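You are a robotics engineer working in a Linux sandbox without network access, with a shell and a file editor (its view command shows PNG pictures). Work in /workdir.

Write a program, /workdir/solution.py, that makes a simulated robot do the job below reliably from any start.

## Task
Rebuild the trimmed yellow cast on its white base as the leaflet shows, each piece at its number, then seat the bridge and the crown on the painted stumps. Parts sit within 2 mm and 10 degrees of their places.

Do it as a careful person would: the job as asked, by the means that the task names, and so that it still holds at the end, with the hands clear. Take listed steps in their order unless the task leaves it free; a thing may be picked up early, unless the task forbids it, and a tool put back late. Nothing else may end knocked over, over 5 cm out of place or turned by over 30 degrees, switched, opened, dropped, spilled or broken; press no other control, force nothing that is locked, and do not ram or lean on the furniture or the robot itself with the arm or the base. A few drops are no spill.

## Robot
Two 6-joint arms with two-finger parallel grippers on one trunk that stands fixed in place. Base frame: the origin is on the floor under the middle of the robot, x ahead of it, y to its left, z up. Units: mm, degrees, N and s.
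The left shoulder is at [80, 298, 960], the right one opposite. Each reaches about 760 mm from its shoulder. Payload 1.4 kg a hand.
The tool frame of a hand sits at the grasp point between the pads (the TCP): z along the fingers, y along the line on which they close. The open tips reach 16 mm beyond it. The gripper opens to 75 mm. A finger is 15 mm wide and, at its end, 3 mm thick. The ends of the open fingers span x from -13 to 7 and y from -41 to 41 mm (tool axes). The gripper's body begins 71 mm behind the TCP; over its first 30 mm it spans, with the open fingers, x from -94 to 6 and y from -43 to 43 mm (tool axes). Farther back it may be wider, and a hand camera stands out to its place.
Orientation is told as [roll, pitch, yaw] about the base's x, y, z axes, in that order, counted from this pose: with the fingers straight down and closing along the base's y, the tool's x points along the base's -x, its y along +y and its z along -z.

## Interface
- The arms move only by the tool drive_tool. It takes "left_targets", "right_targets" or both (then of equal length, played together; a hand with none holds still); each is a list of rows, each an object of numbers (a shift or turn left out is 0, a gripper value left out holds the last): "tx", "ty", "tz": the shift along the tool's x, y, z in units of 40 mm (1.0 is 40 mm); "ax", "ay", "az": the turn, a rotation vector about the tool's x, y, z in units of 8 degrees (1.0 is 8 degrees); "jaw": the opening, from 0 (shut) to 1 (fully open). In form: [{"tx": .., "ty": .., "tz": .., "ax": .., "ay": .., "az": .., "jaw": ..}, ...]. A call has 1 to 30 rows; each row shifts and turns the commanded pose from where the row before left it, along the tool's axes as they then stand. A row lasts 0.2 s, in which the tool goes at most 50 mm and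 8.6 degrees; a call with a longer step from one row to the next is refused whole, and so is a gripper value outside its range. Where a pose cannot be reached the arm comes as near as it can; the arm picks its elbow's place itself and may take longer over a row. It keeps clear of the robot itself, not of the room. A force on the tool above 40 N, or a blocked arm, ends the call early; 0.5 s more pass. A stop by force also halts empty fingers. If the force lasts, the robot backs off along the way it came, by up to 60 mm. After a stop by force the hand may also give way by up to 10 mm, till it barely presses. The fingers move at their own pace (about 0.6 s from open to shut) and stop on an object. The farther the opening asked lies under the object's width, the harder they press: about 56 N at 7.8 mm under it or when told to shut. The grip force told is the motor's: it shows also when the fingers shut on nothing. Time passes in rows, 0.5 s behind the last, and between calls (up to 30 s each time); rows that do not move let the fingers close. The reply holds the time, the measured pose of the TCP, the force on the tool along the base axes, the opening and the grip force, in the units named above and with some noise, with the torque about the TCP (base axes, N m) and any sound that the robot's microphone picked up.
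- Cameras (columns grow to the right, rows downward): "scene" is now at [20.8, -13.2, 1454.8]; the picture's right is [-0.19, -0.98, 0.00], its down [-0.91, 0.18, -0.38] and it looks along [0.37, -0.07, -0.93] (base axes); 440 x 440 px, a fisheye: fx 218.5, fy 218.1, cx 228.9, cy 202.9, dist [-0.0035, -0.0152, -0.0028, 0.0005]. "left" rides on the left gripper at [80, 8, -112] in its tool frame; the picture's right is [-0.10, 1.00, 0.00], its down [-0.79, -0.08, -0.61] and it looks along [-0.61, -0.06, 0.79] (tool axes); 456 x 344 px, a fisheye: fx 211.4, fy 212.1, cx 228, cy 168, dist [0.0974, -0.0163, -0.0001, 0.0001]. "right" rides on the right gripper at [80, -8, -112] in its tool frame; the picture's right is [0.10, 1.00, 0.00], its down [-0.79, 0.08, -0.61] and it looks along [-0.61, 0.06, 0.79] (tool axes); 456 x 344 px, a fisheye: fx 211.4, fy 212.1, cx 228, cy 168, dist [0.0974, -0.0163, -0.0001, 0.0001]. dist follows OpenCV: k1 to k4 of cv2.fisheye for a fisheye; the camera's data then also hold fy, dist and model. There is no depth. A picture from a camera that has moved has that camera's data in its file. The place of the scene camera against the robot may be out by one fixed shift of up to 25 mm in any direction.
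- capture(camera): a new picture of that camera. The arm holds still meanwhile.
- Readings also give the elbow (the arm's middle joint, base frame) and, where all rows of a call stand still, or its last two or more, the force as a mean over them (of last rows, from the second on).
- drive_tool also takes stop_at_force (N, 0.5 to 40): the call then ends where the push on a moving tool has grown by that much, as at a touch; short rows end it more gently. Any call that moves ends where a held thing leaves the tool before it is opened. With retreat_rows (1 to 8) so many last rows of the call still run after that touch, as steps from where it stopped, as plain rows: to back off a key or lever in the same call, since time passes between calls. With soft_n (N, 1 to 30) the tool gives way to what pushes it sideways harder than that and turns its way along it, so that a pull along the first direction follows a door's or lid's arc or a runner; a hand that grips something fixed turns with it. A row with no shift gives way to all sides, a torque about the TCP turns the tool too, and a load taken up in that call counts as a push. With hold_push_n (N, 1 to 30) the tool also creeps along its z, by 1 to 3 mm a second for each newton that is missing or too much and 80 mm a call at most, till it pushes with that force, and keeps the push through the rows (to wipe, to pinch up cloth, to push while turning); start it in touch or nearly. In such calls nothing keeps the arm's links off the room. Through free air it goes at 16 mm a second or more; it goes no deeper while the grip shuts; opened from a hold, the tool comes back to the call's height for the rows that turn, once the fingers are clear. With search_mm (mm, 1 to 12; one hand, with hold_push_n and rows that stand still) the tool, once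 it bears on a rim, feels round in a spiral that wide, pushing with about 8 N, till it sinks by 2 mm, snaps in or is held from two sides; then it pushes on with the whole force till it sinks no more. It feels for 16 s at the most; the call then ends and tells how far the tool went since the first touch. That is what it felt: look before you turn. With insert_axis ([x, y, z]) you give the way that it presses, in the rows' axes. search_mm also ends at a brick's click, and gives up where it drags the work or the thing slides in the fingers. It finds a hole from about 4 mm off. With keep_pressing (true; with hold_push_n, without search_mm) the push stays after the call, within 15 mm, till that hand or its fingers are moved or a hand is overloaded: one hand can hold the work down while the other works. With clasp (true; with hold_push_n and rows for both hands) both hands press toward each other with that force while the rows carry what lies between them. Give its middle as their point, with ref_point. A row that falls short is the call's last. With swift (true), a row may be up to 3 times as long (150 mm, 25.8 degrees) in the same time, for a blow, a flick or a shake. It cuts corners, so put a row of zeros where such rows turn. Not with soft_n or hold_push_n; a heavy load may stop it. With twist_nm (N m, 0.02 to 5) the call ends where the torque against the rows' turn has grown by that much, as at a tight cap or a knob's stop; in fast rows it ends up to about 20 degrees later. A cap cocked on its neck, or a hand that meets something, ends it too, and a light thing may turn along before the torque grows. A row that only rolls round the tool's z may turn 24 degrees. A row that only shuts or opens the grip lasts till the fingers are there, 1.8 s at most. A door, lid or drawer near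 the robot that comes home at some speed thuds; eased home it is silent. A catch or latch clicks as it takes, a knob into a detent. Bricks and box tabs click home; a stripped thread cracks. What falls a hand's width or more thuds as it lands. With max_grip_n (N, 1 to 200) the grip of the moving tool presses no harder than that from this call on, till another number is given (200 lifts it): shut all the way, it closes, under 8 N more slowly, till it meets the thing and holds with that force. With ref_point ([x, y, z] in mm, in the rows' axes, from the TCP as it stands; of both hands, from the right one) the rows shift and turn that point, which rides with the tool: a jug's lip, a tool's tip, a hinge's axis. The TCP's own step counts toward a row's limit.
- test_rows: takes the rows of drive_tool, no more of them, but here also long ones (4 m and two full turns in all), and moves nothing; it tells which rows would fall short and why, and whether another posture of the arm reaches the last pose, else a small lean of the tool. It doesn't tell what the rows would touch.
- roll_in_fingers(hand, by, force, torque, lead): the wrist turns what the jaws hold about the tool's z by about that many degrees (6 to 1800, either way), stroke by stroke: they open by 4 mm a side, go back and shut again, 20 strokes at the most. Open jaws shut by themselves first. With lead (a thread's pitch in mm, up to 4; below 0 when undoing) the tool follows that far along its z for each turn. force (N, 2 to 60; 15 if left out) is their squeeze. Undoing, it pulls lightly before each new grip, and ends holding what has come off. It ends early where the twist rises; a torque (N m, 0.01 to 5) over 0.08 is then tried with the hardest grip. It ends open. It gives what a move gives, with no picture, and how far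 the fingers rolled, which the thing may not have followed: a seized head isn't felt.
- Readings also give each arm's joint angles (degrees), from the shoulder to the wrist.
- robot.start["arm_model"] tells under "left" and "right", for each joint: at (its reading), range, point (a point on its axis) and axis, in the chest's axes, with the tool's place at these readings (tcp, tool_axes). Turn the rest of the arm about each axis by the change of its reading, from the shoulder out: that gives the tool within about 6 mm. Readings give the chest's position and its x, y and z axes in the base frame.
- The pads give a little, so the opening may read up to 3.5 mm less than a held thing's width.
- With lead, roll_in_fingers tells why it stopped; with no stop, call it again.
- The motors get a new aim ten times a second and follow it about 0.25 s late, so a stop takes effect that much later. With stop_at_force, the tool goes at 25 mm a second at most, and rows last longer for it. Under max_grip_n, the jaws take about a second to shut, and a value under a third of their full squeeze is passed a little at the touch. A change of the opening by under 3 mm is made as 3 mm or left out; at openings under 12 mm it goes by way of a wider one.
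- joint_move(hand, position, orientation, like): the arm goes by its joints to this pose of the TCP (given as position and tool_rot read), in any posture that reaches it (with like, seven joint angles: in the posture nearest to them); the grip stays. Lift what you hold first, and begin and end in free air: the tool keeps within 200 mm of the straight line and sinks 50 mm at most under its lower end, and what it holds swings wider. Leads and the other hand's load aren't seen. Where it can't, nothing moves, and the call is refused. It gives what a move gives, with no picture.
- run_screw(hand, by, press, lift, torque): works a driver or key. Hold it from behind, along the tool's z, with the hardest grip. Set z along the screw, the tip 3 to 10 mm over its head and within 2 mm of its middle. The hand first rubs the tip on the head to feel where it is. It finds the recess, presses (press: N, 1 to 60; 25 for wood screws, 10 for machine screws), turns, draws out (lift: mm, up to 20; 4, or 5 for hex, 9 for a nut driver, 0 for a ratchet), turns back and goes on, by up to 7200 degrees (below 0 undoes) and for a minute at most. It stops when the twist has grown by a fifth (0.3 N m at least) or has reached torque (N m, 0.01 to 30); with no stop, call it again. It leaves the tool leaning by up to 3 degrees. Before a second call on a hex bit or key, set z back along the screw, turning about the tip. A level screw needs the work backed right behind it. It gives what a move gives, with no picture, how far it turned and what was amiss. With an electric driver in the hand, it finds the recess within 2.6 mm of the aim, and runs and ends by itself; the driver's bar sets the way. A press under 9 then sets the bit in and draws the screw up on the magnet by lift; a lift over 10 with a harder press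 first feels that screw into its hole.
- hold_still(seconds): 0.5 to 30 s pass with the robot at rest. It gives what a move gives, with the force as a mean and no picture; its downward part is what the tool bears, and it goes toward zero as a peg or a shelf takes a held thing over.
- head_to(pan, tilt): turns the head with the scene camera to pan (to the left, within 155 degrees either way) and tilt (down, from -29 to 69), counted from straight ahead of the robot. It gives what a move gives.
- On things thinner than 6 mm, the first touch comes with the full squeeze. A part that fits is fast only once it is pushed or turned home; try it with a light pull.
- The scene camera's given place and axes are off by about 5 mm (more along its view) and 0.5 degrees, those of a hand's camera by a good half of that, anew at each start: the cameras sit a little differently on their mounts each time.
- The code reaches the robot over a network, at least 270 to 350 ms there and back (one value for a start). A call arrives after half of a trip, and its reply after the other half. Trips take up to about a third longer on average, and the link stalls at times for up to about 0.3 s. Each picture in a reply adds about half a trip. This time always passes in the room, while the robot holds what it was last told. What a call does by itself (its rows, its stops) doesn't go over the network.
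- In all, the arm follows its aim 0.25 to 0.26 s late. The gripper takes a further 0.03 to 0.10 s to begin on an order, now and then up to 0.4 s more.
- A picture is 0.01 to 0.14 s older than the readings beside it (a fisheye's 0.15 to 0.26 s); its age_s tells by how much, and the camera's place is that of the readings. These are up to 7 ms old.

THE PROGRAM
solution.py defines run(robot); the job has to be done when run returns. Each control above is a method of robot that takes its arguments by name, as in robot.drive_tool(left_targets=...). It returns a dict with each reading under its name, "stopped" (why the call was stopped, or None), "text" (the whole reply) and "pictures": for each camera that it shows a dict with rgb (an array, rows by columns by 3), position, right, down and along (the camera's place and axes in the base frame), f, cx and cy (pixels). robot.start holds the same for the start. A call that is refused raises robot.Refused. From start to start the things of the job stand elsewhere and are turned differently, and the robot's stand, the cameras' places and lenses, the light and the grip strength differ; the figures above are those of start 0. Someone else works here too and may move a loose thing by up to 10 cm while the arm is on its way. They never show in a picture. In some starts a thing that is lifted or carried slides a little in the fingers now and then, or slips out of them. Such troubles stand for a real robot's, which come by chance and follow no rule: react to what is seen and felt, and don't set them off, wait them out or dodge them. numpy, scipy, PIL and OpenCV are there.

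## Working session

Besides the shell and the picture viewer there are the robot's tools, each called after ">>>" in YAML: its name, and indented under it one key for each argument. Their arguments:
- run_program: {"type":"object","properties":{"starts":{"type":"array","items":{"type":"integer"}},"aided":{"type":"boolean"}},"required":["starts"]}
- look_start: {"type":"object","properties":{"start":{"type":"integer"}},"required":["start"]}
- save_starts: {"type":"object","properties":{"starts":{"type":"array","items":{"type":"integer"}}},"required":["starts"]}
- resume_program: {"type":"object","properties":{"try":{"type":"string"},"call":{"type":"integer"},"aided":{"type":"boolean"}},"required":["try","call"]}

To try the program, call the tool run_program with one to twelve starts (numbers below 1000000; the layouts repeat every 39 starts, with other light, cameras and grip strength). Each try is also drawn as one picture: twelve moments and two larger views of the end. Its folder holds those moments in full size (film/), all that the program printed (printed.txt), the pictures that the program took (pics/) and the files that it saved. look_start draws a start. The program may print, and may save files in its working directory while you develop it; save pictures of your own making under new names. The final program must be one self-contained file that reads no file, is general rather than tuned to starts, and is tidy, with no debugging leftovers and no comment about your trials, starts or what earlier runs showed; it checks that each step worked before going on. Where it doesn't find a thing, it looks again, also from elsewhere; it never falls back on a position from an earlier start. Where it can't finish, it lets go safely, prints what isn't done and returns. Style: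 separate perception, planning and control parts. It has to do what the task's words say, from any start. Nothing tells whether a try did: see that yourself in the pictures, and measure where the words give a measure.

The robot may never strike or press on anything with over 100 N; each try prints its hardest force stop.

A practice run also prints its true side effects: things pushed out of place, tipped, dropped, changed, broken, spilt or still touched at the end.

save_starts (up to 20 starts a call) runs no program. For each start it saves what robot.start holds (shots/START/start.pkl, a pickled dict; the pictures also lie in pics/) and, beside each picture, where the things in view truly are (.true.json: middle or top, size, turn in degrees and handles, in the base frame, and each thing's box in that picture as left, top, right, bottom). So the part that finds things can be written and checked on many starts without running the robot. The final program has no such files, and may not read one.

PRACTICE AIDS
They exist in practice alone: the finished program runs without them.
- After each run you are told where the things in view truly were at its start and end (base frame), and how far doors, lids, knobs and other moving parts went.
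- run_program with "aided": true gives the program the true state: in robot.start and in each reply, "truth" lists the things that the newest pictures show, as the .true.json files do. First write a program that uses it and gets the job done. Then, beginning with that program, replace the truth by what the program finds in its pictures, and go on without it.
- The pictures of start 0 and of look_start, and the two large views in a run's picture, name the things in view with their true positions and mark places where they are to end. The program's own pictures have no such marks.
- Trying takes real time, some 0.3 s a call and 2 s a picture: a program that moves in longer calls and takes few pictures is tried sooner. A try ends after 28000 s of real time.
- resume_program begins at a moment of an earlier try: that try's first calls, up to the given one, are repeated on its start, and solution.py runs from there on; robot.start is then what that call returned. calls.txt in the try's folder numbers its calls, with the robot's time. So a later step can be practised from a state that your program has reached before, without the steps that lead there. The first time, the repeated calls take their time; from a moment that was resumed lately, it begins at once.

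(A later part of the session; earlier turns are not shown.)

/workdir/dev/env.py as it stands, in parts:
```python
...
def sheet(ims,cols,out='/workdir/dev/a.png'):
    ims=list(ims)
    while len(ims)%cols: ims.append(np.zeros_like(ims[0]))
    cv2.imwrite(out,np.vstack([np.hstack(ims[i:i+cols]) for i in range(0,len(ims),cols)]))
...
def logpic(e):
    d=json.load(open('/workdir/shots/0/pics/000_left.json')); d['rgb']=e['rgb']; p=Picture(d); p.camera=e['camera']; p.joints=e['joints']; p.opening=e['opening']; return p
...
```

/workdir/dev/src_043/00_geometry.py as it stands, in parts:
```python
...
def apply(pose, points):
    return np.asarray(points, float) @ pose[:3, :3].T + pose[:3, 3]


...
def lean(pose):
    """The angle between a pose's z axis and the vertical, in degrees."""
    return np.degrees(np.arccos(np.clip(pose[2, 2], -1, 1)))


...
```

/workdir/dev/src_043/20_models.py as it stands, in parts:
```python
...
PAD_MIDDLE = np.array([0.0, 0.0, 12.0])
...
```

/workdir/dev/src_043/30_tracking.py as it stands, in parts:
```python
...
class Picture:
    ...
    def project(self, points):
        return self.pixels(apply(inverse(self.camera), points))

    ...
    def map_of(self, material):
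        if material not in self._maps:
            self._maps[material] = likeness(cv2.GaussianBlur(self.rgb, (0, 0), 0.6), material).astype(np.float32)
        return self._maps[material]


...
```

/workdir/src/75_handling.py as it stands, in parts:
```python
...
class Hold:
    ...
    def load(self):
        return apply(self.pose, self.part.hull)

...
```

```bash
cd /workdir && cat dev/sv.py dev/t_ex.py dev/t_cr2.py; cat src/45_survey.py
```

```text
exec(open('/workdir/dev/env.py').read())
def logview(e):
    d=json.load(open('/workdir/shots/0/pics/000_left.json')); d['rgb']=cv2.imdecode(e['rgb'],1); p=Picture(d)
    p.focal,p.centre,p.distortion,p.camera,p.joints,p.opening=e['focal'],e['centre'],e['dist'],e['camera'],e['joints'],e['opening']
    return View(p,p.camera,[(fingers(e['opening']),e['tool'])])
def shots(d,lo=0,hi=1e9,what=None):
    return [e for e in pickle.load(open(d+'/log.pkl','rb')) if e['kind']=='shot' and lo<=e['call']<=hi and (what is None or e['what'] in what)]
def tile(e,size=300,half=50):
    v=logview(e); bodies=[(p.shape,T) for p,T in e['parts']]
    if e.get('cast') is not None: bodies.append((cast_shape(tuple(e['seated'])),e['cast']))
    c=v.picture.project(apply(e['parts'][0][1],e['parts'][0][0].middle)) if e['parts'] else None
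    own=v.others; ims=None
    v.others=own+bodies[1:]+bodies[:1]
    return draw(v,bodies+own,size,half if c is not None else None,text='%d %s %s'%(e['call'],e['what'],' '.join('%.2f'%e[k] for k in('score','support') if k in e)),ticks=False,centre=c)
if sys.argv[0].endswith('sv.py'):
    d=glob.glob('/workdir/runs/%s*'%sys.argv[1])[0]; a=sys.argv[2:]
    E=shots(d,float(a[0]) if a else 0,float(a[1]) if len(a)>1 else 1e9,a[2].split(',') if len(a)>2 and a[2]!='-' else None)
    n=int(a[3]) if len(a)>3 else 15
    E=[E[k] for k in np.unique(np.linspace(0,len(E)-1,n).round().astype(int))]
    sheet([tile(e,half=float(a[4]) if len(a)>4 else 50) for e in E],min(5,len(E)))
exec(open("dev/env.py").read())
run=sys.argv[1]; lo,hi=int(sys.argv[2]),int(sys.argv[3]); L=loadlog('runs/'+run); ims=[]
for e in L:
    if e['kind']=='examine' and lo<=e['call']<=hi:
        rgb,cam,op,tool=e['views'][0]
        p=logpic(dict(rgb=rgb,camera=cam,joints=None,opening=op))
        im=whole(p); uv=p.project(e['point'][None])[0]; cv2.circle(im,(int(456-uv[0]),int(344-uv[1])),22,(0,0,255),1)
        cv2.putText(im,'%d %s'%(e['call'],[(n[:4],round(float(s),2)) for n,_,s in e['finds'][:2]]),(3,13),0,.42,(0,255,255),1,cv2.LINE_AA)
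        ims.append(im)
sheet(ims[:9],3)
exec(open("/workdir/dev/env.py").read())
L=pickle.load(open('runs/041_start9/log.pkl','rb')); ims=[]
X={e['call']:e for e in L if e['kind']=='examine'}
for calls,tr in (((605,607),0),((688,691),115),((742,744),175),((786,789),90),((844,846),90),((938,940),90)):
    views=[]; point=X[calls[0]]['point']
    for c in calls:
        rgb,cam,op,tool=X[c]['views'][0]; p=logpic(dict(rgb=rgb,camera=cam,joints=None,opening=op))
        views.append(View(p,cam,[(fingers(op),tool)],information(2.5,1.0)))
        F=identify([CROWN],views,point,False,BENCH,range(0,360,12)); point=F[0].middle
    print(tr,point.round(),[(round(lean(f.pose)),round(np.degrees(np.arctan2(f.pose[1,2],f.pose[0,2]))),round(float(f.score),2)) for f in F[:7]])


# ======================================================================================
# Perception: the survey of the bench, and telling which part lies how.
# ======================================================================================

CELL = 3.0
GRID = level_grid((490, 0), (390, 540), CELL, BENCH)
CLUTTER = 58.0


def cell_of(points):
    index = np.round((points[..., :2] - GRID[0, 0, :2]) / CELL).astype(int)
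    return np.clip(index[..., 0], 0, GRID.shape[0] - 1), np.clip(index[..., 1], 0, GRID.shape[1] - 1)


def disc(radius):
    size = 2 * int(round(radius)) + 1
    return cv2.getStructuringElement(cv2.MORPH_ELLIPSE, (size, size))


def white_gains(picture, base):
    """The gains that make the top of the base neutral."""
    points = apply(base, level_grid((0, 0), 28, 2, 0))
    colours = picture.sample(picture.project(points)).reshape(-1, 3)
    colours = colours[(colours.min(1) > 45) & (colours.max(1) < 250)]
    return np.median(colours / colours[:, 1:2], 0) / np.exp([0.01, 0, -0.02]) if len(colours) > 100 else np.ones(3)


class Survey:
    """Gathers what pictures tell of each cell of the bench: how low it is free, and its colour."""

    LEVELS = np.array([0, 8, RACK_TOP, 24, 34, 46])
    RANGE = 340.0
    # Where parts are sought: their material, and the height of their middle on the bench or in a rack.
    LAYERS = (("yellow", 6.0), ("yellow", 17.0), ("porcelain", 4.5), ("porcelain", 26.0))

    def __init__(self):
        self.free = np.zeros((len(self.LEVELS),) + GRID.shape[:2], np.uint8)
        self.wood, self.seen = np.zeros((2,) + GRID.shape[:2], np.uint8)
        self.cleared = np.full(GRID.shape[:2], CLUTTER)
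        self.ayes, self.noes = np.zeros((2, len(self.LAYERS)) + GRID.shape[:2], np.uint8)

    def add(self, picture):
        def at(height, mask):
            points = GRID + [0, 0, height]
            near = np.linalg.norm(points - picture.camera[:3, 3], axis=2) < self.RANGE
            pixels = picture.project(points[near])
            whole = np.round(pixels[picture.covers(pixels)]).astype(int)
            near[near] = picture.covers(pixels)
            values = np.zeros(near.shape + mask.shape[2:], np.uint8)
            values[near] = mask[whole[:, 1], whole[:, 0]]
            return values

        masks = {name: np.uint8(picture.map_of(name) > 0.45) for name in ("bench", "wood", "yellow", "porcelain")}
        green = picture.rgb[..., 1]
        masks["bench"] &= green > max(50, 0.55 * np.percentile(np.r_[0, green[masks["bench"] > 0]], 80))
        bench, ground = cv2.erode(masks["bench"], disc(1)), cv2.erode(masks["bench"] | masks["wood"], disc(1))
        self.free += np.maximum.accumulate([at(level, ground if level >= RACK_TOP else bench) for level in self.LEVELS])
        self.wood += at(RACK_TOP, masks["wood"])
        self.seen += at(0, np.uint8(green > 30))
        masks["porcelain"] &= picture.rgb.min(2) > 40
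        for layer, (material, height) in enumerate(self.LAYERS):
            mask = ndimage.grey_opening(masks[material], 2)
            votes = at(height, np.dstack([cv2.dilate(mask, disc(1)), ground & (1 - cv2.dilate(mask, disc(3)))]))
            self.ayes[layer] += votes[..., 0]
            self.noes[layer] += votes[..., 1]

    def forget(self, middle, radius):
        """Drops what was seen of parts near a point."""
        near = np.linalg.norm(GRID[..., :2] - middle[:2], axis=2) < radius
        self.ayes[:, near] = self.noes[:, near] = 0

    def bench(self):
        """The cells where the bench is bare."""
        bare = cv2.morphologyEx(np.uint8(self.free[0] >= np.maximum(2, 0.3 * self.seen)), cv2.MORPH_OPEN, disc(1))
        labels, count = ndimage.label(bare)
        return (np.bincount(labels.ravel()) > 150)[labels] & (bare > 0)

    def racks(self):
        """The cells of the wooden racks, with what stands on them."""
        wood = cv2.morphologyEx(np.uint8((self.wood >= 2) & (self.free[0] <= self.wood // 3)), cv2.MORPH_OPEN, disc(2))
        labels, count = ndimage.label(cv2.morphologyEx(wood, cv2.MORPH_CLOSE, disc(7)) & np.uint8(self.free[0] <= 2 + self.wood // 3))
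        return ndimage.binary_fill_holes((np.bincount(labels.ravel()) > 150)[labels] & (labels > 0))

    def extent(self):
        """The cells within the outline of the bench, as far as it was seen."""
        cells = np.zeros(GRID.shape[:2], np.uint8)
        if self.bench().any():
            cv2.fillConvexPoly(cells, cv2.convexHull(np.argwhere(self.bench())[:, ::-1].astype(np.int32)), 1)
        return cv2.dilate(cells, disc(1)) > 0

    def heights(self):
        """An upper bound of how high things stand in each cell; nothing stands beside the bench."""
        heights = np.r_[self.LEVELS, CLUTTER][(self.free < 2).sum(0)]
        heights[self.racks()] = RACK_TOP
        return np.where(cv2.erode(np.uint8(self.extent()), disc(4)) | ~self.bench().any(), heights, 0)

    def spots(self, material):
        """The places that show a material from several sides, the clearest first."""
        layers = [k for k, layer in enumerate(self.LAYERS) if layer[0] == material]
        ayes, noes = self.ayes[layers].astype(np.float32), self.noes[layers].astype(np.float32)
        scores = ndimage.gaussian_filter((ayes - noes) / (ayes + noes + 1.5), (0, 0.8, 0.8)) * self.extent()
        if material == "porcelain":
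            around = np.float32(disc(8)) - np.pad(disc(5), 3)
            scores[0] *= cv2.filter2D(np.float32(self.bench() | self.racks()), -1, around / around.sum()) > 0.7
            scores[1] *= cv2.erode(np.uint8(self.racks()), disc(2))
        score, spots = scores.max(0), []
        while score.max() > 0.25 and len(spots) < 20:
            cell = np.unravel_index(score.argmax(), score.shape)
            spots.append(GRID[cell] + [0, 0, self.LAYERS[layers[scores[(slice(None), *cell)].argmax()]][1]])
            score[np.linalg.norm(GRID - GRID[cell], axis=2) < 16] = 0
        return spots

    def rack_heading(self, point):
        """The heading of the rack under a point, whose y runs along it toward that point, or None."""
        labels = ndimage.label(self.racks())[0]
        cells = GRID[(labels == labels[cell_of(point)]) & (labels > 0)]
        if len(cells) * CELL ** 2 < 0.4 * np.prod(RACK_SIZE):
            return None
        middle, size, angle = cv2.minAreaRect(np.float32(cells[:, :2]))
        angle += 90 * (size[0] > size[1])
        return angle + 180 * (turn("z", angle)[:2, 1] @ (point[:2] - middle) < 0)


# The surfaces that cannot be told from a part's material by their colour.
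ALIKE = {"yellow": ("yellow", "red", "green", "blue"), "porcelain": ("porcelain", "white", "hidden", "black")}


def paler_than_wood(picture):
    """How far each pixel is less warm than the wood around it, which some lights leave nearly as pale as porcelain."""
    rgb = np.maximum(cv2.GaussianBlur(picture.rgb, (0, 0), 0.6), 0) + 4
    warmth = np.log(rgb[..., 0] / rgb[..., 2])
    woody = np.float32((warmth > 0.2) & (warmth < 0.6) & (rgb[..., 0] > rgb[..., 1]) & (rgb[..., 1] > 25))
    wood = (cv2.blur(woody * warmth, (41, 41)) + 0.036) / (cv2.blur(woody, (41, 41)) + 0.08)
    return np.clip(1.1 + 5 * wood - 10 * warmth, 0, 1)


def colour_map(picture, material):
    """How far each pixel looks like a part of that material, its painted stump included."""
    if material == "porcelain":
        return cv2.morphologyEx(picture.map_of(material) * paler_than_wood(picture), cv2.MORPH_OPEN, disc(1))
    likest = np.max([picture.map_of(colour) for colour in ALIKE[material]], 0)
    background = np.maximum(picture.map_of("bench"), picture.map_of("wood"))
    return np.maximum(likest, cv2.morphologyEx(likest, cv2.MORPH_CLOSE, disc(2)) * np.clip(1.5 - 2 * background, 0, 1))


class Patch:
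    """What a view shows of a material around a point, squared to the line of sight, to match outlines with."""

    STEP, HALF = 0.7, 36

    def __init__(self, view, material, point, reach):
        self.eye, self.point, self.margin = view.camera[:3, 3], point, int(reach / self.STEP)
        self.distance, along = np.linalg.norm(point - self.eye), unit(point - self.eye)
        across = unit(np.cross(along, view.camera[:3, 1]))
        self.axes = np.array([across, np.cross(along, across), along])
        cells = np.arange(-self.HALF - self.margin, self.HALF + self.margin + 1) * self.STEP
        points = point + np.dstack(np.meshgrid(cells, cells)) @ self.axes[:2]
        pixels = view.picture.pixels(apply(inverse(view.camera), points))
        depth, known, _ = (a.reshape(pixels.shape[:2]) for a in view.meets(view.others, pixels.reshape(-1, 2)))
        telling = view.picture.covers(pixels) & (depth > self.distance - 8) & ~np.isin(known, ALIKE[material])
        telling &= view.gloom(view.picture.sample(pixels)) < 0.5
        colour = cv2.dilate(view.picture.sample(pixels, colour_map(view.picture, material)), disc(1))
        self.gains = np.float32(np.clip(4 * (colour - 0.35), -1, 1) * telling)
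        self.penalty = 0.15 * ((np.mgrid[-self.margin:self.margin + 1, -self.margin:self.margin + 1] * self.STEP) ** 2).sum(0)

    def match(self, lumps):
        """The area (square mm) that convex lumps explain where they fit best, and the shift to there."""
        middle, mask = middle_of(np.vstack(lumps)), np.zeros((2 * self.HALF + 1,) * 2, np.uint8)
        aside = (self.point - middle) @ self.axes[:2].T @ self.axes[:2]
        for points in lumps:
            local = (points + aside - self.eye) @ self.axes.T
            cells = local[:, :2] / local[:, 2:] * self.distance / self.STEP + self.HALF
            cv2.fillConvexPoly(mask, cv2.convexHull(np.int32(16 * cells)), 1, shift=4)
        scores = cv2.matchTemplate(self.gains, np.float32(mask), cv2.TM_CCORR) * self.STEP ** 2 - self.penalty
        row, column = np.unravel_index(scores.argmax(), scores.shape)
        move = (np.array([column, row]) - self.margin) * self.STEP @ self.axes[:2]
        return scores[row, column], aside + move * ((middle - self.eye) @ self.axes[2]) / self.distance


def number_contrast(view, pose, side):
    """How much darker than its face the number's place shows on the outer (-1) or inner (1) face, or None."""
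    normal = side * pose[:3, 1]
    if normal @ unit(view.camera[:3, 3] - pose[:3, 3]) < 0.4:
        return None
    points = apply(inverse(view.camera) @ pose @ shift(0, 7 * side, 5) @ turn("x", 90), level_grid((0, 0), (1.8, 2.7), 0.3, 0))
    red = view.picture.sample(view.picture.pixels(points))[..., 0]
    return 1 - np.percentile(red, 12) / max(np.percentile(red, 88), 1)


def hollow_contrasts(view, part, pose, brightness):
    """How much darker than some brightness those hollows of a porcelain part show that face the camera."""
    local = inverse(view.camera) @ pose
    if unit(local[:3, 3]) @ local[:3, 2] < 0.2:
        return []
    points = [apply(local, (outline + outline.mean(0)) / 2) for outline, _, _ in part.shape.marks]
    return list(1 - view.picture.sample(view.picture.pixels(np.array(points)))[..., 0].mean(1) / max(brightness, 1))


def agreement(part, fit, views):
    """How well a fitted part explains the views: by its edges, its area, its stump's colour, and its number or hollows."""
    overlaps, stump, signs = [], [], []
    for view, pose in zip(views, fit.poses):
        corners = view.picture.pixels(apply(inverse(view.camera) @ pose, part.hull))
        grid = np.moveaxis(np.mgrid[tuple(slice(int(low) - 8, int(high) + 9) for low, high in zip(corners.min(0), corners.max(0)))], 0, -1)
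        _, material, index = (a.reshape(grid.shape[:2]) for a in view.meets([(part.shape, pose)] + view.others, grid.reshape(-1, 2)))
        drawn = (index >= 0) & view.picture.covers(grid)
        near = (cv2.dilate(np.uint8(drawn), disc(8)) > 0) & (drawn | ~np.isin(material, ALIKE[part.material])) & view.picture.covers(grid)
        seen = near & (view.picture.sample(grid, colour_map(view.picture, part.material)) > 0.35)
        drawn &= seen | (view.gloom(view.picture.sample(grid)) < 0.5)
        overlaps.append((drawn & seen).sum() / ((drawn | seen).sum() + 1))
        for colour in ("red", "green", "blue"):
            painted = (seen if part in PIECES else drawn) & (view.picture.sample(grid, view.picture.map_of(colour)) > 0.4)
            due = drawn & (material == colour)
            stump.append([(painted & due).sum(), (painted | due).sum()])
        if part in PIECES:
            contrasts = [(side, number_contrast(view, pose, side)) for side in (-1, 1)]
            signs += [-side * np.clip(contrast - 0.2, -0.15, 0.15) for side, contrast in contrasts if contrast is not None]
        elif drawn.any() and not view.shaded:
            contrasts = hollow_contrasts(view, part, pose, np.percentile(view.picture.sample(grid)[drawn, 0], 85))
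            signs += [np.clip(contrast - 0.42, -0.2, 0.2) for contrast in contrasts]
    matched, due = np.sum(stump + [[10, 10]], 0)
    return np.mean(overlaps) + 0.5 * fit.support + 0.3 * (matched / due - 1) + np.sum(signs) / max(1, len(signs))


SURE = 0.9


@dataclass
class Find:
    """A part as it was found, in a rack or not, with the height of the surface that bears it, if one does.

    It is sure if it agreed well with the views in which it was first found.
    """
    part: Part
    pose: np.ndarray
    racked: bool = False
    floor: float = BENCH
    score: float = 0.0
    sure: bool = True

    @property
    def middle(self):
        return apply(self.pose, self.part.middle)

    def lumps(self):
        """The convex lumps of it that can show."""
        return [apply(self.pose, points) for points in self.part.shape.parts if not self.racked or points[:, 2].min() > -1]

    def seen_in(self, view):
        """That view, with the rack as one more body that hides things."""
        return replace(view, others=view.others + [(self.part.rack, self.pose)] * self.racked)

    def moved_to(self, pose, score=0.0):
        """The find at a fitted pose, put back on what bears it."""
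        if self.racked or (self.floor is not None and lean(self.pose) < 1):
            pose = shift(*pose[:2, 3], self.pose[2, 3]) @ turn("z", heading(pose))
        elif self.floor is not None:
            rest = max(self.part.rests, key=lambda rest: rest[2, :3] @ pose[2, :3])
            if self.part in PIECES and rest[2, :3] @ pose[2, :3] > np.cos(np.radians(10)):
                pose = turned_to(pose, turn("z", heading(pose @ inverse(rest))) @ rest, self.part.middle)
            pose = shift(0, 0, self.floor - apply(pose, self.part.hull)[:, 2].min()) @ pose
        return replace(self, pose=pose, score=score)

    def on_floor(self, floor, pose, eye):
        """The find on a floor of another height, in the line of sight in which an eye saw it at a pose."""
        sight = apply(pose, self.part.middle) - eye
        middle = eye + sight * (self.middle[2] + floor - self.floor - eye[2]) / sight[2]
        return replace(self, pose=shift(*middle - self.middle) @ self.pose, floor=floor)


def level_shift(views, point, moves, damping):
    """The level shift of a point that agrees best with those that the views show across their lines of sight."""
    sights = [unit(point - view.camera[:3, 3]) for view in views]
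    rows = np.vstack([(np.eye(3) - np.outer(sight, sight))[:, :2] for sight in sights])
    return np.r_[np.linalg.solve(rows.T @ rows + damping * np.eye(2), rows.T @ np.concatenate(moves)), 0]


def refit(guess, views, patches, across, up, tilt, yaw):
    """Fits a find anew, from where its outline matches the views' colours; it may be off by those spreads."""
    moves = np.array([patch.match(guess.lumps())[1] for patch in patches])
    step = level_shift(views, guess.middle, moves, (up ** 2 + 0.5) / across ** 2)
    start = guess.moved_to(shift(*step) @ guess.pose)
    sights = unit([start.middle - view.camera[:3, 3] for view in views])
    rest = moves - step - ((moves - step) * sights).sum(1, keepdims=True) * sights
    views = [start.seen_in(view) for view in views]
    prior = information((across, across, up), (tilt, tilt, yaw))
    fit = fit_shape(guess.part.shape, start.pose, prior, views, (4, 3, 2), guess.pose, rest)
    discord = np.mean([np.sum((pose - fit.pose)[:3, 3] ** 2) for pose in fit.poses])
    return guess.moved_to(fit.pose, agreement(guess.part, fit, views) - 0.003 * discord), fit


def identify(parts, views, point, racked, floor, yaws):
    """Which of the parts, all of one material, lies at a point and how: the likely finds, the best first."""
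    patches = [Patch(view, parts[0].material, point, 13) for view in views]
    guesses = []
    for part in parts:
        for rest in [shift(0, 0, part.racked - RACK_TOP - part.foot) @ part.upright] if racked else part.rests:
            finds = [Find(part, shift(*point[:2], floor) @ turn("z", yaw) @ rest, racked, floor) for yaw in yaws]
            area = np.array([sum(patch.match(find.lumps())[0] for patch in patches) for find in finds])
            best = (area >= np.maximum(np.roll(area, 1), np.roll(area, -1))) | (len(yaws) < 8)
            guesses += [(area[k], finds[k]) for k in np.flatnonzero(best & (area > 15 * len(views)))]
    guesses.sort(key=lambda item: -item[0])
    ranks = [sum(other.part is find.part for _, other in guesses[:k]) for k, (_, find) in enumerate(guesses)]
    guesses = [guesses[k] for k in np.argsort(np.arange(len(ranks)) + 3.0 * np.array(ranks))[:8 + 2 * len(parts)]]
    tilt, yaw = (2, 4) if parts[0] in PIECES else (8, 1)

    def fitted(guesses):
        return sorted((refit(guess, views, patches, 7, 1.0, tilt if lean(guess.pose) > 1 else 0.4, yaw if len(yaws) < 8 else 15)[0]
                       for guess in guesses), key=lambda find: -find.score)

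    finds = fitted(guess for _, guess in guesses)
    if finds and finds[0].part is CROWN and finds[0].score > 0.6 and not racked:
        # The crown's outline is much the same however it lies.
        return fitted(Find(CROWN, shift(*finds[0].middle[:2], floor) @ turn("z", yaw) @ rest, False, floor)
                      for rest in CROWN.rests for yaw in range(0, 180 if abs(rest[2, 2]) > 0.9 else 360, 30))
    return finds


def lies_otherwise(find, view):
    """Whether a view is explained much better by another way of lying than the find's."""
    rivals = [] if find.racked or find.part not in PIECES else identify([find.part], [view], find.middle, False, find.floor, range(0, 360, 15))
    return any(rival.score > find.score + 0.08 and abs(rival.pose[2, :3] @ find.pose[2, :3]) < 0.7 for rival in rivals)
```

```bash
cd /workdir && sed -n 705,790p runs/043_start5/calls.txt | cut -c1-150 | head -60; python dev/sv.py 043_start5 707 790 - 20 45
```

```text
705 1580.6 s drive_tool
706 1584.9 s drive_tool
707 1585.2 s capture
708 1595.1 s drive_tool
709 1596.1 s joint_move
710 1596.4 s capture
711 1598.9 s drive_tool
712 1599.2 s capture
713 1601.3 s drive_tool
714 1601.6 s capture
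715 1605.0 s drive_tool
716 1607.1 s drive_tool
717 1607.4 s capture
718 1609.6 s drive_tool
719 1609.9 s capture
720 1612.0 s drive_tool
721 1612.3 s capture
722 1614.3 s drive_tool
723 1614.6 s capture
724 1617.0 s drive_tool
725 1618.0 s joint_move
726 1619.0 s joint_move
727 1621.0 s drive_tool
728 1623.2 s drive_tool
729 1624.3 s joint_move
730 1624.6 s capture
731 1627.1 s drive_tool
732 1627.4 s capture
733 1629.7 s drive_tool
734 1630.0 s capture
735 1632.4 s drive_tool
736 1632.7 s capture
737 1634.8 s drive_tool
738 1635.1 s capture
739 1637.1 s drive_tool
740 1637.5 s capture
741 1639.5 s drive_tool
742 1639.8 s capture
743 1641.8 s drive_tool
744 1642.1 s capture
745 1644.2 s drive_tool
746 1644.5 s capture
747 1646.7 s drive_tool
748 1647.0 s capture
749 1649.0 s drive_tool
750 1649.3 s capture
751 1651.3 s drive_tool
752 1651.7 s capture
753 1655.1 s drive_tool
754 1656.1 s joint_move
755 1658.3 s drive_tool
756 1661.4 s drive_tool
757 1661.7 s capture
758 1668.1 s drive_tool
759 1668.4 s capture
760 1675.5 s drive_tool
761 1677.7 s drive_tool
762 1678.0 s capture
763 1684.0 s drive_tool
764 1689.8 s drive_tool
```

View /workdir/dev/a.png

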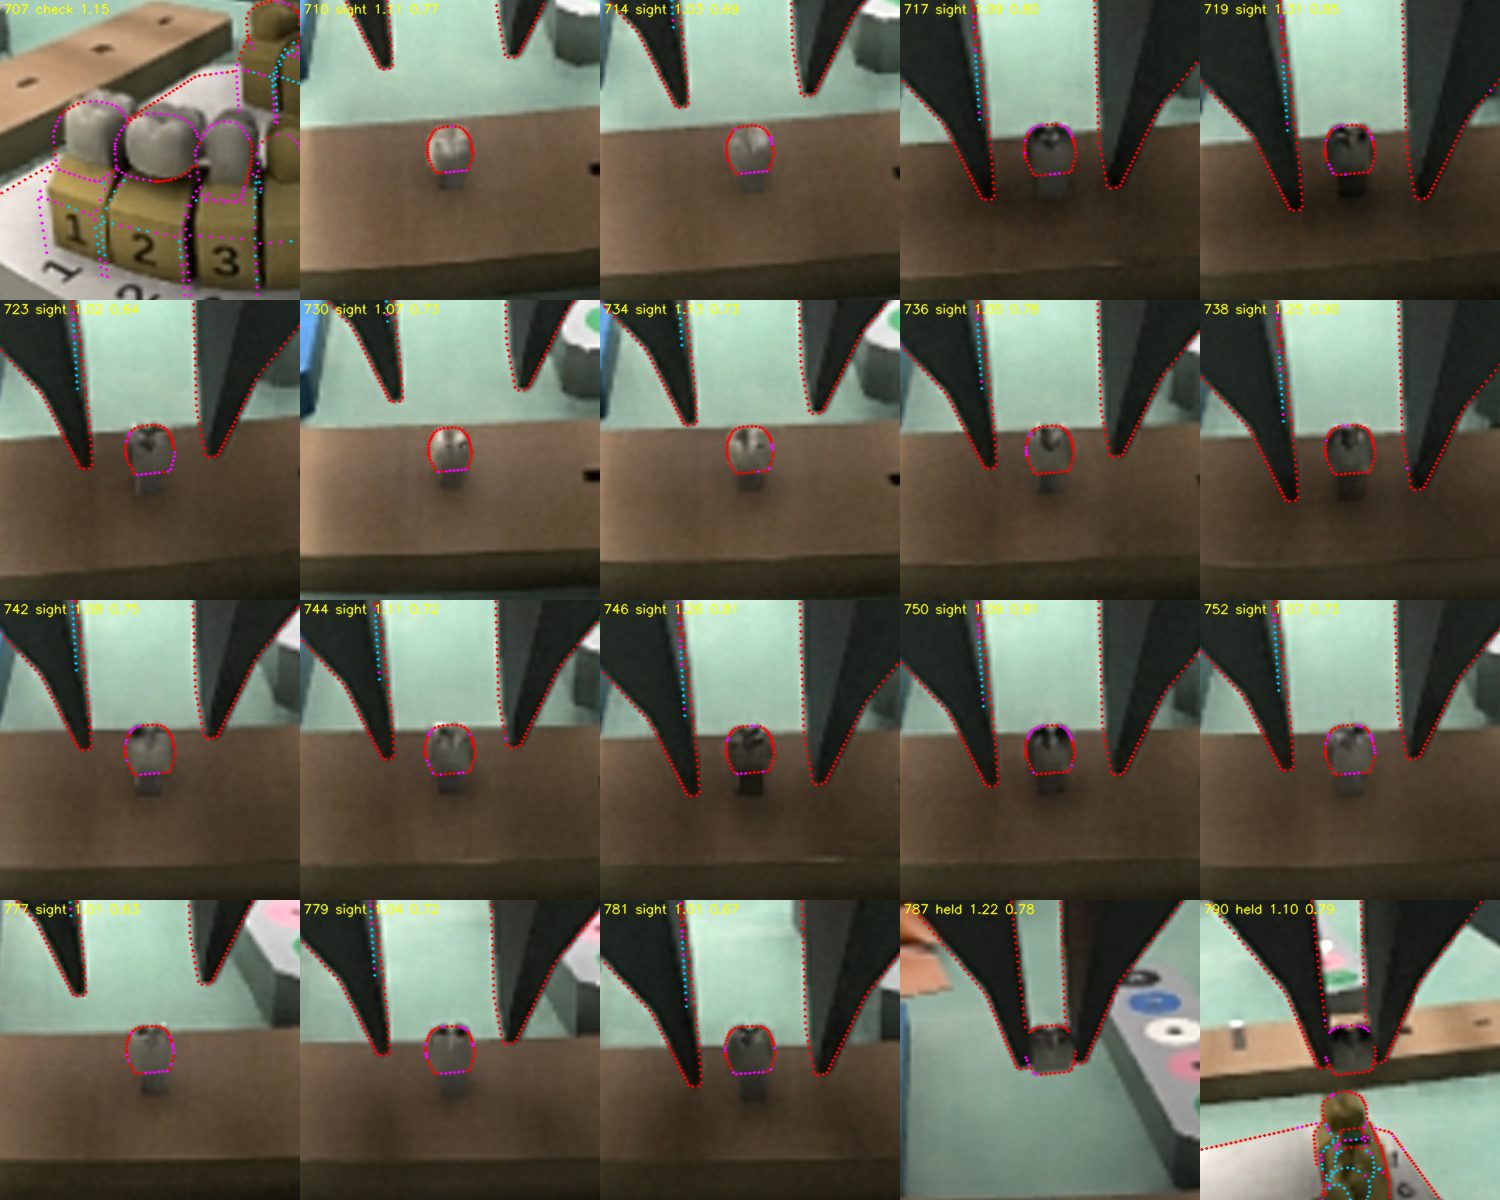

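```bash
cd /workdir && cat > dev/t_dump.py <<'E'
exec(open("dev/env.py").read())
d='runs/'+sys.argv[1]; lo,hi=int(sys.argv[2]),int(sys.argv[3]); name=sys.argv[4]
for e in pickle.load(open(d+'/log.pkl','rb')):
    if lo<=e['call']<=hi:
        if e['kind']=='send': print(e['call'],e['by'],'cmd',(e['commands'][-2]-e['was']).round(1),'got',(e['now']-e['was']).round(1))
        if e['kind']=='shot':
            t=[t for t in (e.get('truth') or []) if name in t['name']]
            print(e['call'],e['what'],'tip',apply(e['tool'],PAD_MIDDLE).round(1),'seen',apply(e['parts'][0][1],e['parts'][0][0].middle).round(1) if e['parts'] else '', t and (t[0]['centre'],t[0]['yaw'],t[0]['tilt']))
        if e['kind']=='lower': print(e['call'],'lower %.1f %.1f'%(e['z'],e['moved']))
E
python dev/t_dump.py 043_start5 708 753 crown | cut -c1-150; python - <<'E'
exec(open("/workdir/dev/env.py").read())
for e in pickle.load(open('/workdir/runs/043_start5/log.pkl','rb')):
    if e['call']==717 and e['kind']=='shot':
        print(e['joints'],e['tool']); 
        for t in e['truth']: print(t['name'],t['centre'],t.get('size'),t.get('yaw'))
E
```

```text
708 glide cmd [ 16.1  32.4 -55.4  19.3  47.9  55.6] got [ 16.1  32.4 -56.5  20.   48.   55.6]
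710 sight tip [555.4   0.5 799.3] seen [553.1   3.7 768.6] ([554.0, 2.0, 766.0], -45.0, 0)
711 glide cmd [-0.5 -1.7  5.9 -5.  -0.1 -0.3] got [-0.2 -0.5  5.8 -4.7 -0.  -0.1]
712 sight tip [551.    3.2 777.5] seen [553.8   0.8 767.3] ([554.0, 2.0, 766.0], -45.0, 0)
713 glide cmd [ 0.1  2.7 -5.9  3.7  0.   0.1] got [ 0.1  1.6 -5.2  3.1 -0.   0. ]
714 sight tip [556.1   0.1 787. ] seen [553.4   1.8 767.2] ([554.0, 2.0, 766.0], -45.0, 0)
715 glide cmd [ 0.   0.9  6.4 -6.6  0.   0. ] got [ 0.1 -0.2  5.7 -5.5  0.1  0. ]
716 glide cmd [ 0.   1.1  0.4 -1.2 -0.1  0. ] got [-0.  -0.   0.2 -0.7 -0.1 -0.1]
716 lower 2.6 0.4
717 sight tip [555.5   0.7 763.2] seen [553.2   2.5 767.9] ([554.0, 2.0, 766.0], -45.0, 0)
718 glide cmd [-0.  -2.2  1.4  1.1 -0.  -0. ] got [ 0.  -0.9  1.4  0.5  0.  -0. ]
719 sight tip [550.6   3.6 764.2] seen [552.5   3.3 768.8] ([553.0, 3.0, 766.0], -45.0, 0)
720 nudge cmd [ 0.  -0.1 -2.5  2.   0.  -1. ] got [-0.  -0.1 -1.7  1.2  0.  -0.5]
721 sight tip [553.9   2.1 773.6] seen [552.8   2.9 768.2] ([553.0, 3.0, 766.0], -45.0, 0)
722 nudge cmd [ 0.  -0.1  1.  -0.9  0.  -0. ] got [ 0.  -0.   0.5 -0.5  0.  -0. ]
723 sight tip [553.7   2.2 772.2] seen [552.7   2.5 767.6] ([553.0, 3.0, 766.0], -45.0, 0)
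724 set_fingers cmd [-0.  -0.1 -0.  -0.  -0.  -0. ] got [-0.  -0.4 -0.9  0.6  0.  -0.1]
727 glide cmd [ 0.  -1.2 -2.5  2.8  0.   0. ] got [ 0.1 -0.3 -2.5  2.5  0.1  0.1]
728 glide cmd [-0.1  0.7 -1.3  1.8 -0.4  0.4] got [-0.1  0.8 -1.8  2.1 -0.5  0.4]
730 sight tip [554.8  -0.6 799.5] seen [561.3  -4.2 769.4] ([563.0, -6.0, 766.0], -48.0, 0)
731 glide cmd [-0.   4.3 -3.8 -0.5 -0.  -0. ] got [-0.   4.1 -3.8  0.2  0.   0. ]
732 sight tip [557.3  -2.2 778.1] seen [563.4  -6.  767.8] ([563.0, -6.0, 766.0], -48.0, 0)
733 glide cmd [ 0.  -1.2 -0.1  1.   0.   0. ] got [ 0.1 -1.1  0.6  0.3  0.1 -0. ]
734 sight tip [559.2  -3.4 788.6] seen [560.4  -3.6 770.8] ([563.0, -6.0, 766.0], -48.0, 0)
735 glide cmd [-0.   1.8  0.8 -2.6 -0.  -0. ] got [ 0.1  1.7 -0.2 -1.4  0.  -0. ]
736 sight tip [560.9  -4.4 774.2] seen [562.9  -6.1 767.1] ([563.0, -6.0, 766.0], -48.0, 0)
737 nudge cmd [-0.  -0.1  1.5 -2.4  0.   1.1] got [-0.   0.4  1.3 -2.  -0.1  0.7]
738 sight tip [561.7  -5.6 765.3] seen [562.8  -6.2 767.8] ([563.0, -6.0, 766.0], -48.0, 0)
739 nudge cmd [ 0.  -0.1 -1.9  1.4  0.   0.6] got [ 0.1 -0.2 -1.1  0.8  0.   0.3]
740 sight tip [563.5  -7.  772.9] seen [563.   -6.7 766.9] ([563.0, -6.0, 766.0], -48.0, 0)
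741 nudge cmd [-0.  -0.1  1.1 -1.2  0.   0.6] got [-0.  -0.4  0.8 -1.  -0.   0.2]
742 sight tip [565.6  -8.5 774.1] seen [562.1  -5.7 767.4] ([563.0, -6.0, 766.0], -48.0, 0)
743 nudge cmd [ 0.  -0.1  1.1  0.9  0.  -0.9] got [ 0.1 -0.3  0.5  0.6  0.1 -0.6]
744 sight tip [562.9  -6.3 774.2] seen [560.6  -4.  769. ] ([563.0, -6.0, 766.0], -48.0, 0)
745 nudge cmd [-0.  -0.1  0.9  0.   0.  -0.9] got [-0.1 -0.1  1.1 -0.1 -0.1 -0.6]
746 sight tip [559.3  -3.7 768.5] seen [563.   -6.7 767.3] ([563.0, -6.0, 766.0], -48.0, 0)
747 nudge cmd [ 0.  -0.1 -0.1 -1.9  0.   1.5] got [ 0.1 -0.2  0.6 -1.8  0.1  1.1]
748 sight tip [563.6  -7.3 769. ] seen [560.9  -4.4 768.4] ([563.0, -6.0, 766.0], -48.0, 0)
749 nudge cmd [ 0.  -0.1 -1.5  2.1  0.  -1.4] got [ 0.  -0.1 -0.1  1.3 -0.  -0.9]
750 sight tip [560.3  -4.5 769.5] seen [562.1  -5.7 767.5] ([563.0, -6.0, 766.0], -48.0, 0)
751 nudge cmd [ 0.  -0.1 -0.1 -1.3  0.   0.8] got [ 0.  -0.3  0.4 -1.3  0.   0.5]
752 sight tip [563.9  -7.1 770.6] seen [562.4  -6.  767.3] ([563.0, -6.0, 766.0], -48.0, 0)
753 set_fingers cmd [-0.   0.1 -0.4  0.5 -0.  -0.1] got [-0.   0.1 -0.5  0.4  0.  -0. ]
[ 31.2   70.14  41.63  43.94  85.97 -12.53] [[ -0.67   0.68   0.29 551.98]
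 [  0.63   0.73  -0.26   3.83]
 [ -0.39   0.01  -0.92 774.21]
 [  0.     0.     0.     1.  ]]
white cast base [467.0, 113.0, 767.0] [100.0, 100.0, 54.0] -132.0
red die [494.0, 124.0, 798.0] [10.0, 14.0, 28.0] 143.0
long front piece [447.0, 114.0, 799.0] [38.0, 18.0, 31.0] -86.0
green die [453.0, 93.0, 798.0] [11.0, 14.0, 28.0] -57.0
molar piece [460.0, 85.0, 799.0] [10.0, 14.0, 31.0] -49.0
porcelain bridge [486.0, 128.0, 812.0] [28.0, 11.0, 9.0] 151.0
porcelain crown [554.0, 2.0, 766.0] [10.0, 10.0, 8.0] -45.0
wooden die rack [527.0, -25.0, 753.0] [48.0, 190.0, 27.0] -45.0
blue polishing lens [650.0, -6.0, 764.0] [16.0, 16.0, 42.0] -45.0
black sanding drum [669.0, -25.0, 767.0] [14.0, 14.0, 48.0] -45.0
bur stand [603.0, -130.0, 751.0] [138.0, 40.0, 22.0] -45.0
green polishing cone [688.0, -44.0, 770.0] [11.0, 11.0, 54.0] -45.0
blue drying rack [688.0, -45.0, 749.0] [134.0, 36.0, 18.0] -45.0
white felt wheel [707.0, -64.0, 763.0] [20.0, 20.0, 40.0] -45.0
pink grinding stone [726.0, -83.0, 766.0] [12.0, 12.0, 46.0] -45.0
cast leaflet [707.0, 167.0, 873.0] [420.0, 193.0, 265.0] -44.0
```

```bash
cd /workdir && cat > dev/t_cr3.py <<'E'
# all crown examinations with the true tilt: collects them into dev/crowns.pkl
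exec(open("/workdir/dev/env.py").read())
out=[]
for run in sorted(glob.glob('runs/04[0-9]_start*')):
    if not glob.glob(run+'/log.pkl'): continue
    L=pickle.load(open(run+'/log.pkl','rb')); cur=None; groups=[]
    for i,e in enumerate(L):
        if e['kind']=='examine' and 'crown' in e['parts']:
            if e['count']==0: cur=[]; groups.append(cur)
            if cur is not None: cur.append((i,e))
    for g in groups:
        i,e=g[-1]
        if not e['finds'] or e['racked']: continue
        nxt=[s for s in L[i:i+40] if s['kind']=='shot' and s.get('truth') and s['what']=='sight' and s['call']<e['call']+12]
        t=nxt and [t for t in nxt[0]['truth'] if 'crown' in t['name']]
        if not t or np.linalg.norm(np.array(t[0]['centre'][:2])-e['finds'][0][1][:2,3])>15: continue
        out.append(dict(run=run[5:],call=e['call'],views=[x['views'][0] for _,x in g],point=g[0][1]['point'],truth=t[0],found=lean(e['finds'][0][1])))
pickle.dump(out,open('dev/crowns.pkl','wb'))
print(len(out)); print([(o['run'][-7:],o['call'],o['truth']['tilt'],round(o['found'])) for o in out])
E
python dev/t_cr3.py | cut -c1-2500
cat > dev/t_cr4.py <<'E'
exec(open("/workdir/dev/env.py").read())
C=pickle.load(open('dev/crowns.pkl','rb')); ims=[]
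for k in eval(sys.argv[1]):
    o=C[k]
    for rgb,cam,op,tool in (o['views']*3)[:3]:
        p=logpic(dict(rgb=rgb,camera=cam,joints=None,opening=op)); uv=p.project(np.array([o['truth']['centre']],float))[0]
        m=cv2.GaussianBlur(p.map_of('porcelain'),(0,0),4); y,x=np.ogrid[:344,:456]; m=m*(np.hypot(x-uv[0],y-uv[1])<14); y,x=np.unravel_index(m.argmax(),m.shape)
        im=cv2.resize(cv2.getRectSubPix(rgb,(36,36),(float(x),float(y))),(180,180),interpolation=cv2.INTER_CUBIC)[::-1,::-1,::-1].copy()
        im=np.uint8(np.clip(im*(235/np.percentile(im,99.5)),0,255))
        cv2.putText(im,'%d t%d f%d'%(k,o['truth']['tilt'],o['found']),(3,13),0,.42,(0,0,255),1,cv2.LINE_AA); ims.append(im)
sheet(ims,9)
E
python dev/t_cr4.py "range(21)"
```

```text
42
[('start11', 764, 0, 105), ('_start9', 607, 0, 133), ('_start9', 691, 115, 115), ('_start9', 744, 175, 113), ('_start9', 789, 90, 75), ('_start9', 846, 90, 0), ('_start9', 940, 90, 99), ('start10', 635, 0, 84), ('start10', 782, 175, 176), ('start10', 926, 0, 86), ('start10', 990, 0, 90), ('start10', 1052, 0, 91), ('start10', 1090, 0, 90), ('start10', 1121, 0, 89), ('start10', 1160, 0, 84), ('start10', 1200, 0, 88), ('start10', 1252, 175, 173), ('start10', 1311, 90, 91), ('start10', 1367, 0, 88), ('start10', 1422, 90, 86), ('start10', 1472, 0, 85), ('_start5', 873, 0, 85), ('_start5', 926, 172, 171), ('_start5', 998, 172, 170), ('_start5', 1083, 0, 85), ('_start5', 1118, 0, 91), ('_start5', 1206, 175, 171), ('_start5', 1282, 0, 82), ('_start5', 1369, 175, 176), ('_start5', 1463, 90, 90), ('_start5', 1521, 0, 88), ('_start5', 1600, 90, 89), ('_start5', 1647, 0, 86), ('_start5', 1693, 175, 176), ('_start5', 1800, 108, 111), ('_start5', 1883, 0, 86), ('_start5', 1968, 175, 175), ('_start5', 2058, 89, 95), ('_start5', 2136, 175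, 176), ('_start5', 2204, 175, 172), ('_start5', 2294, 0, 83), ('_start5', 2376, 175, 175)]
```

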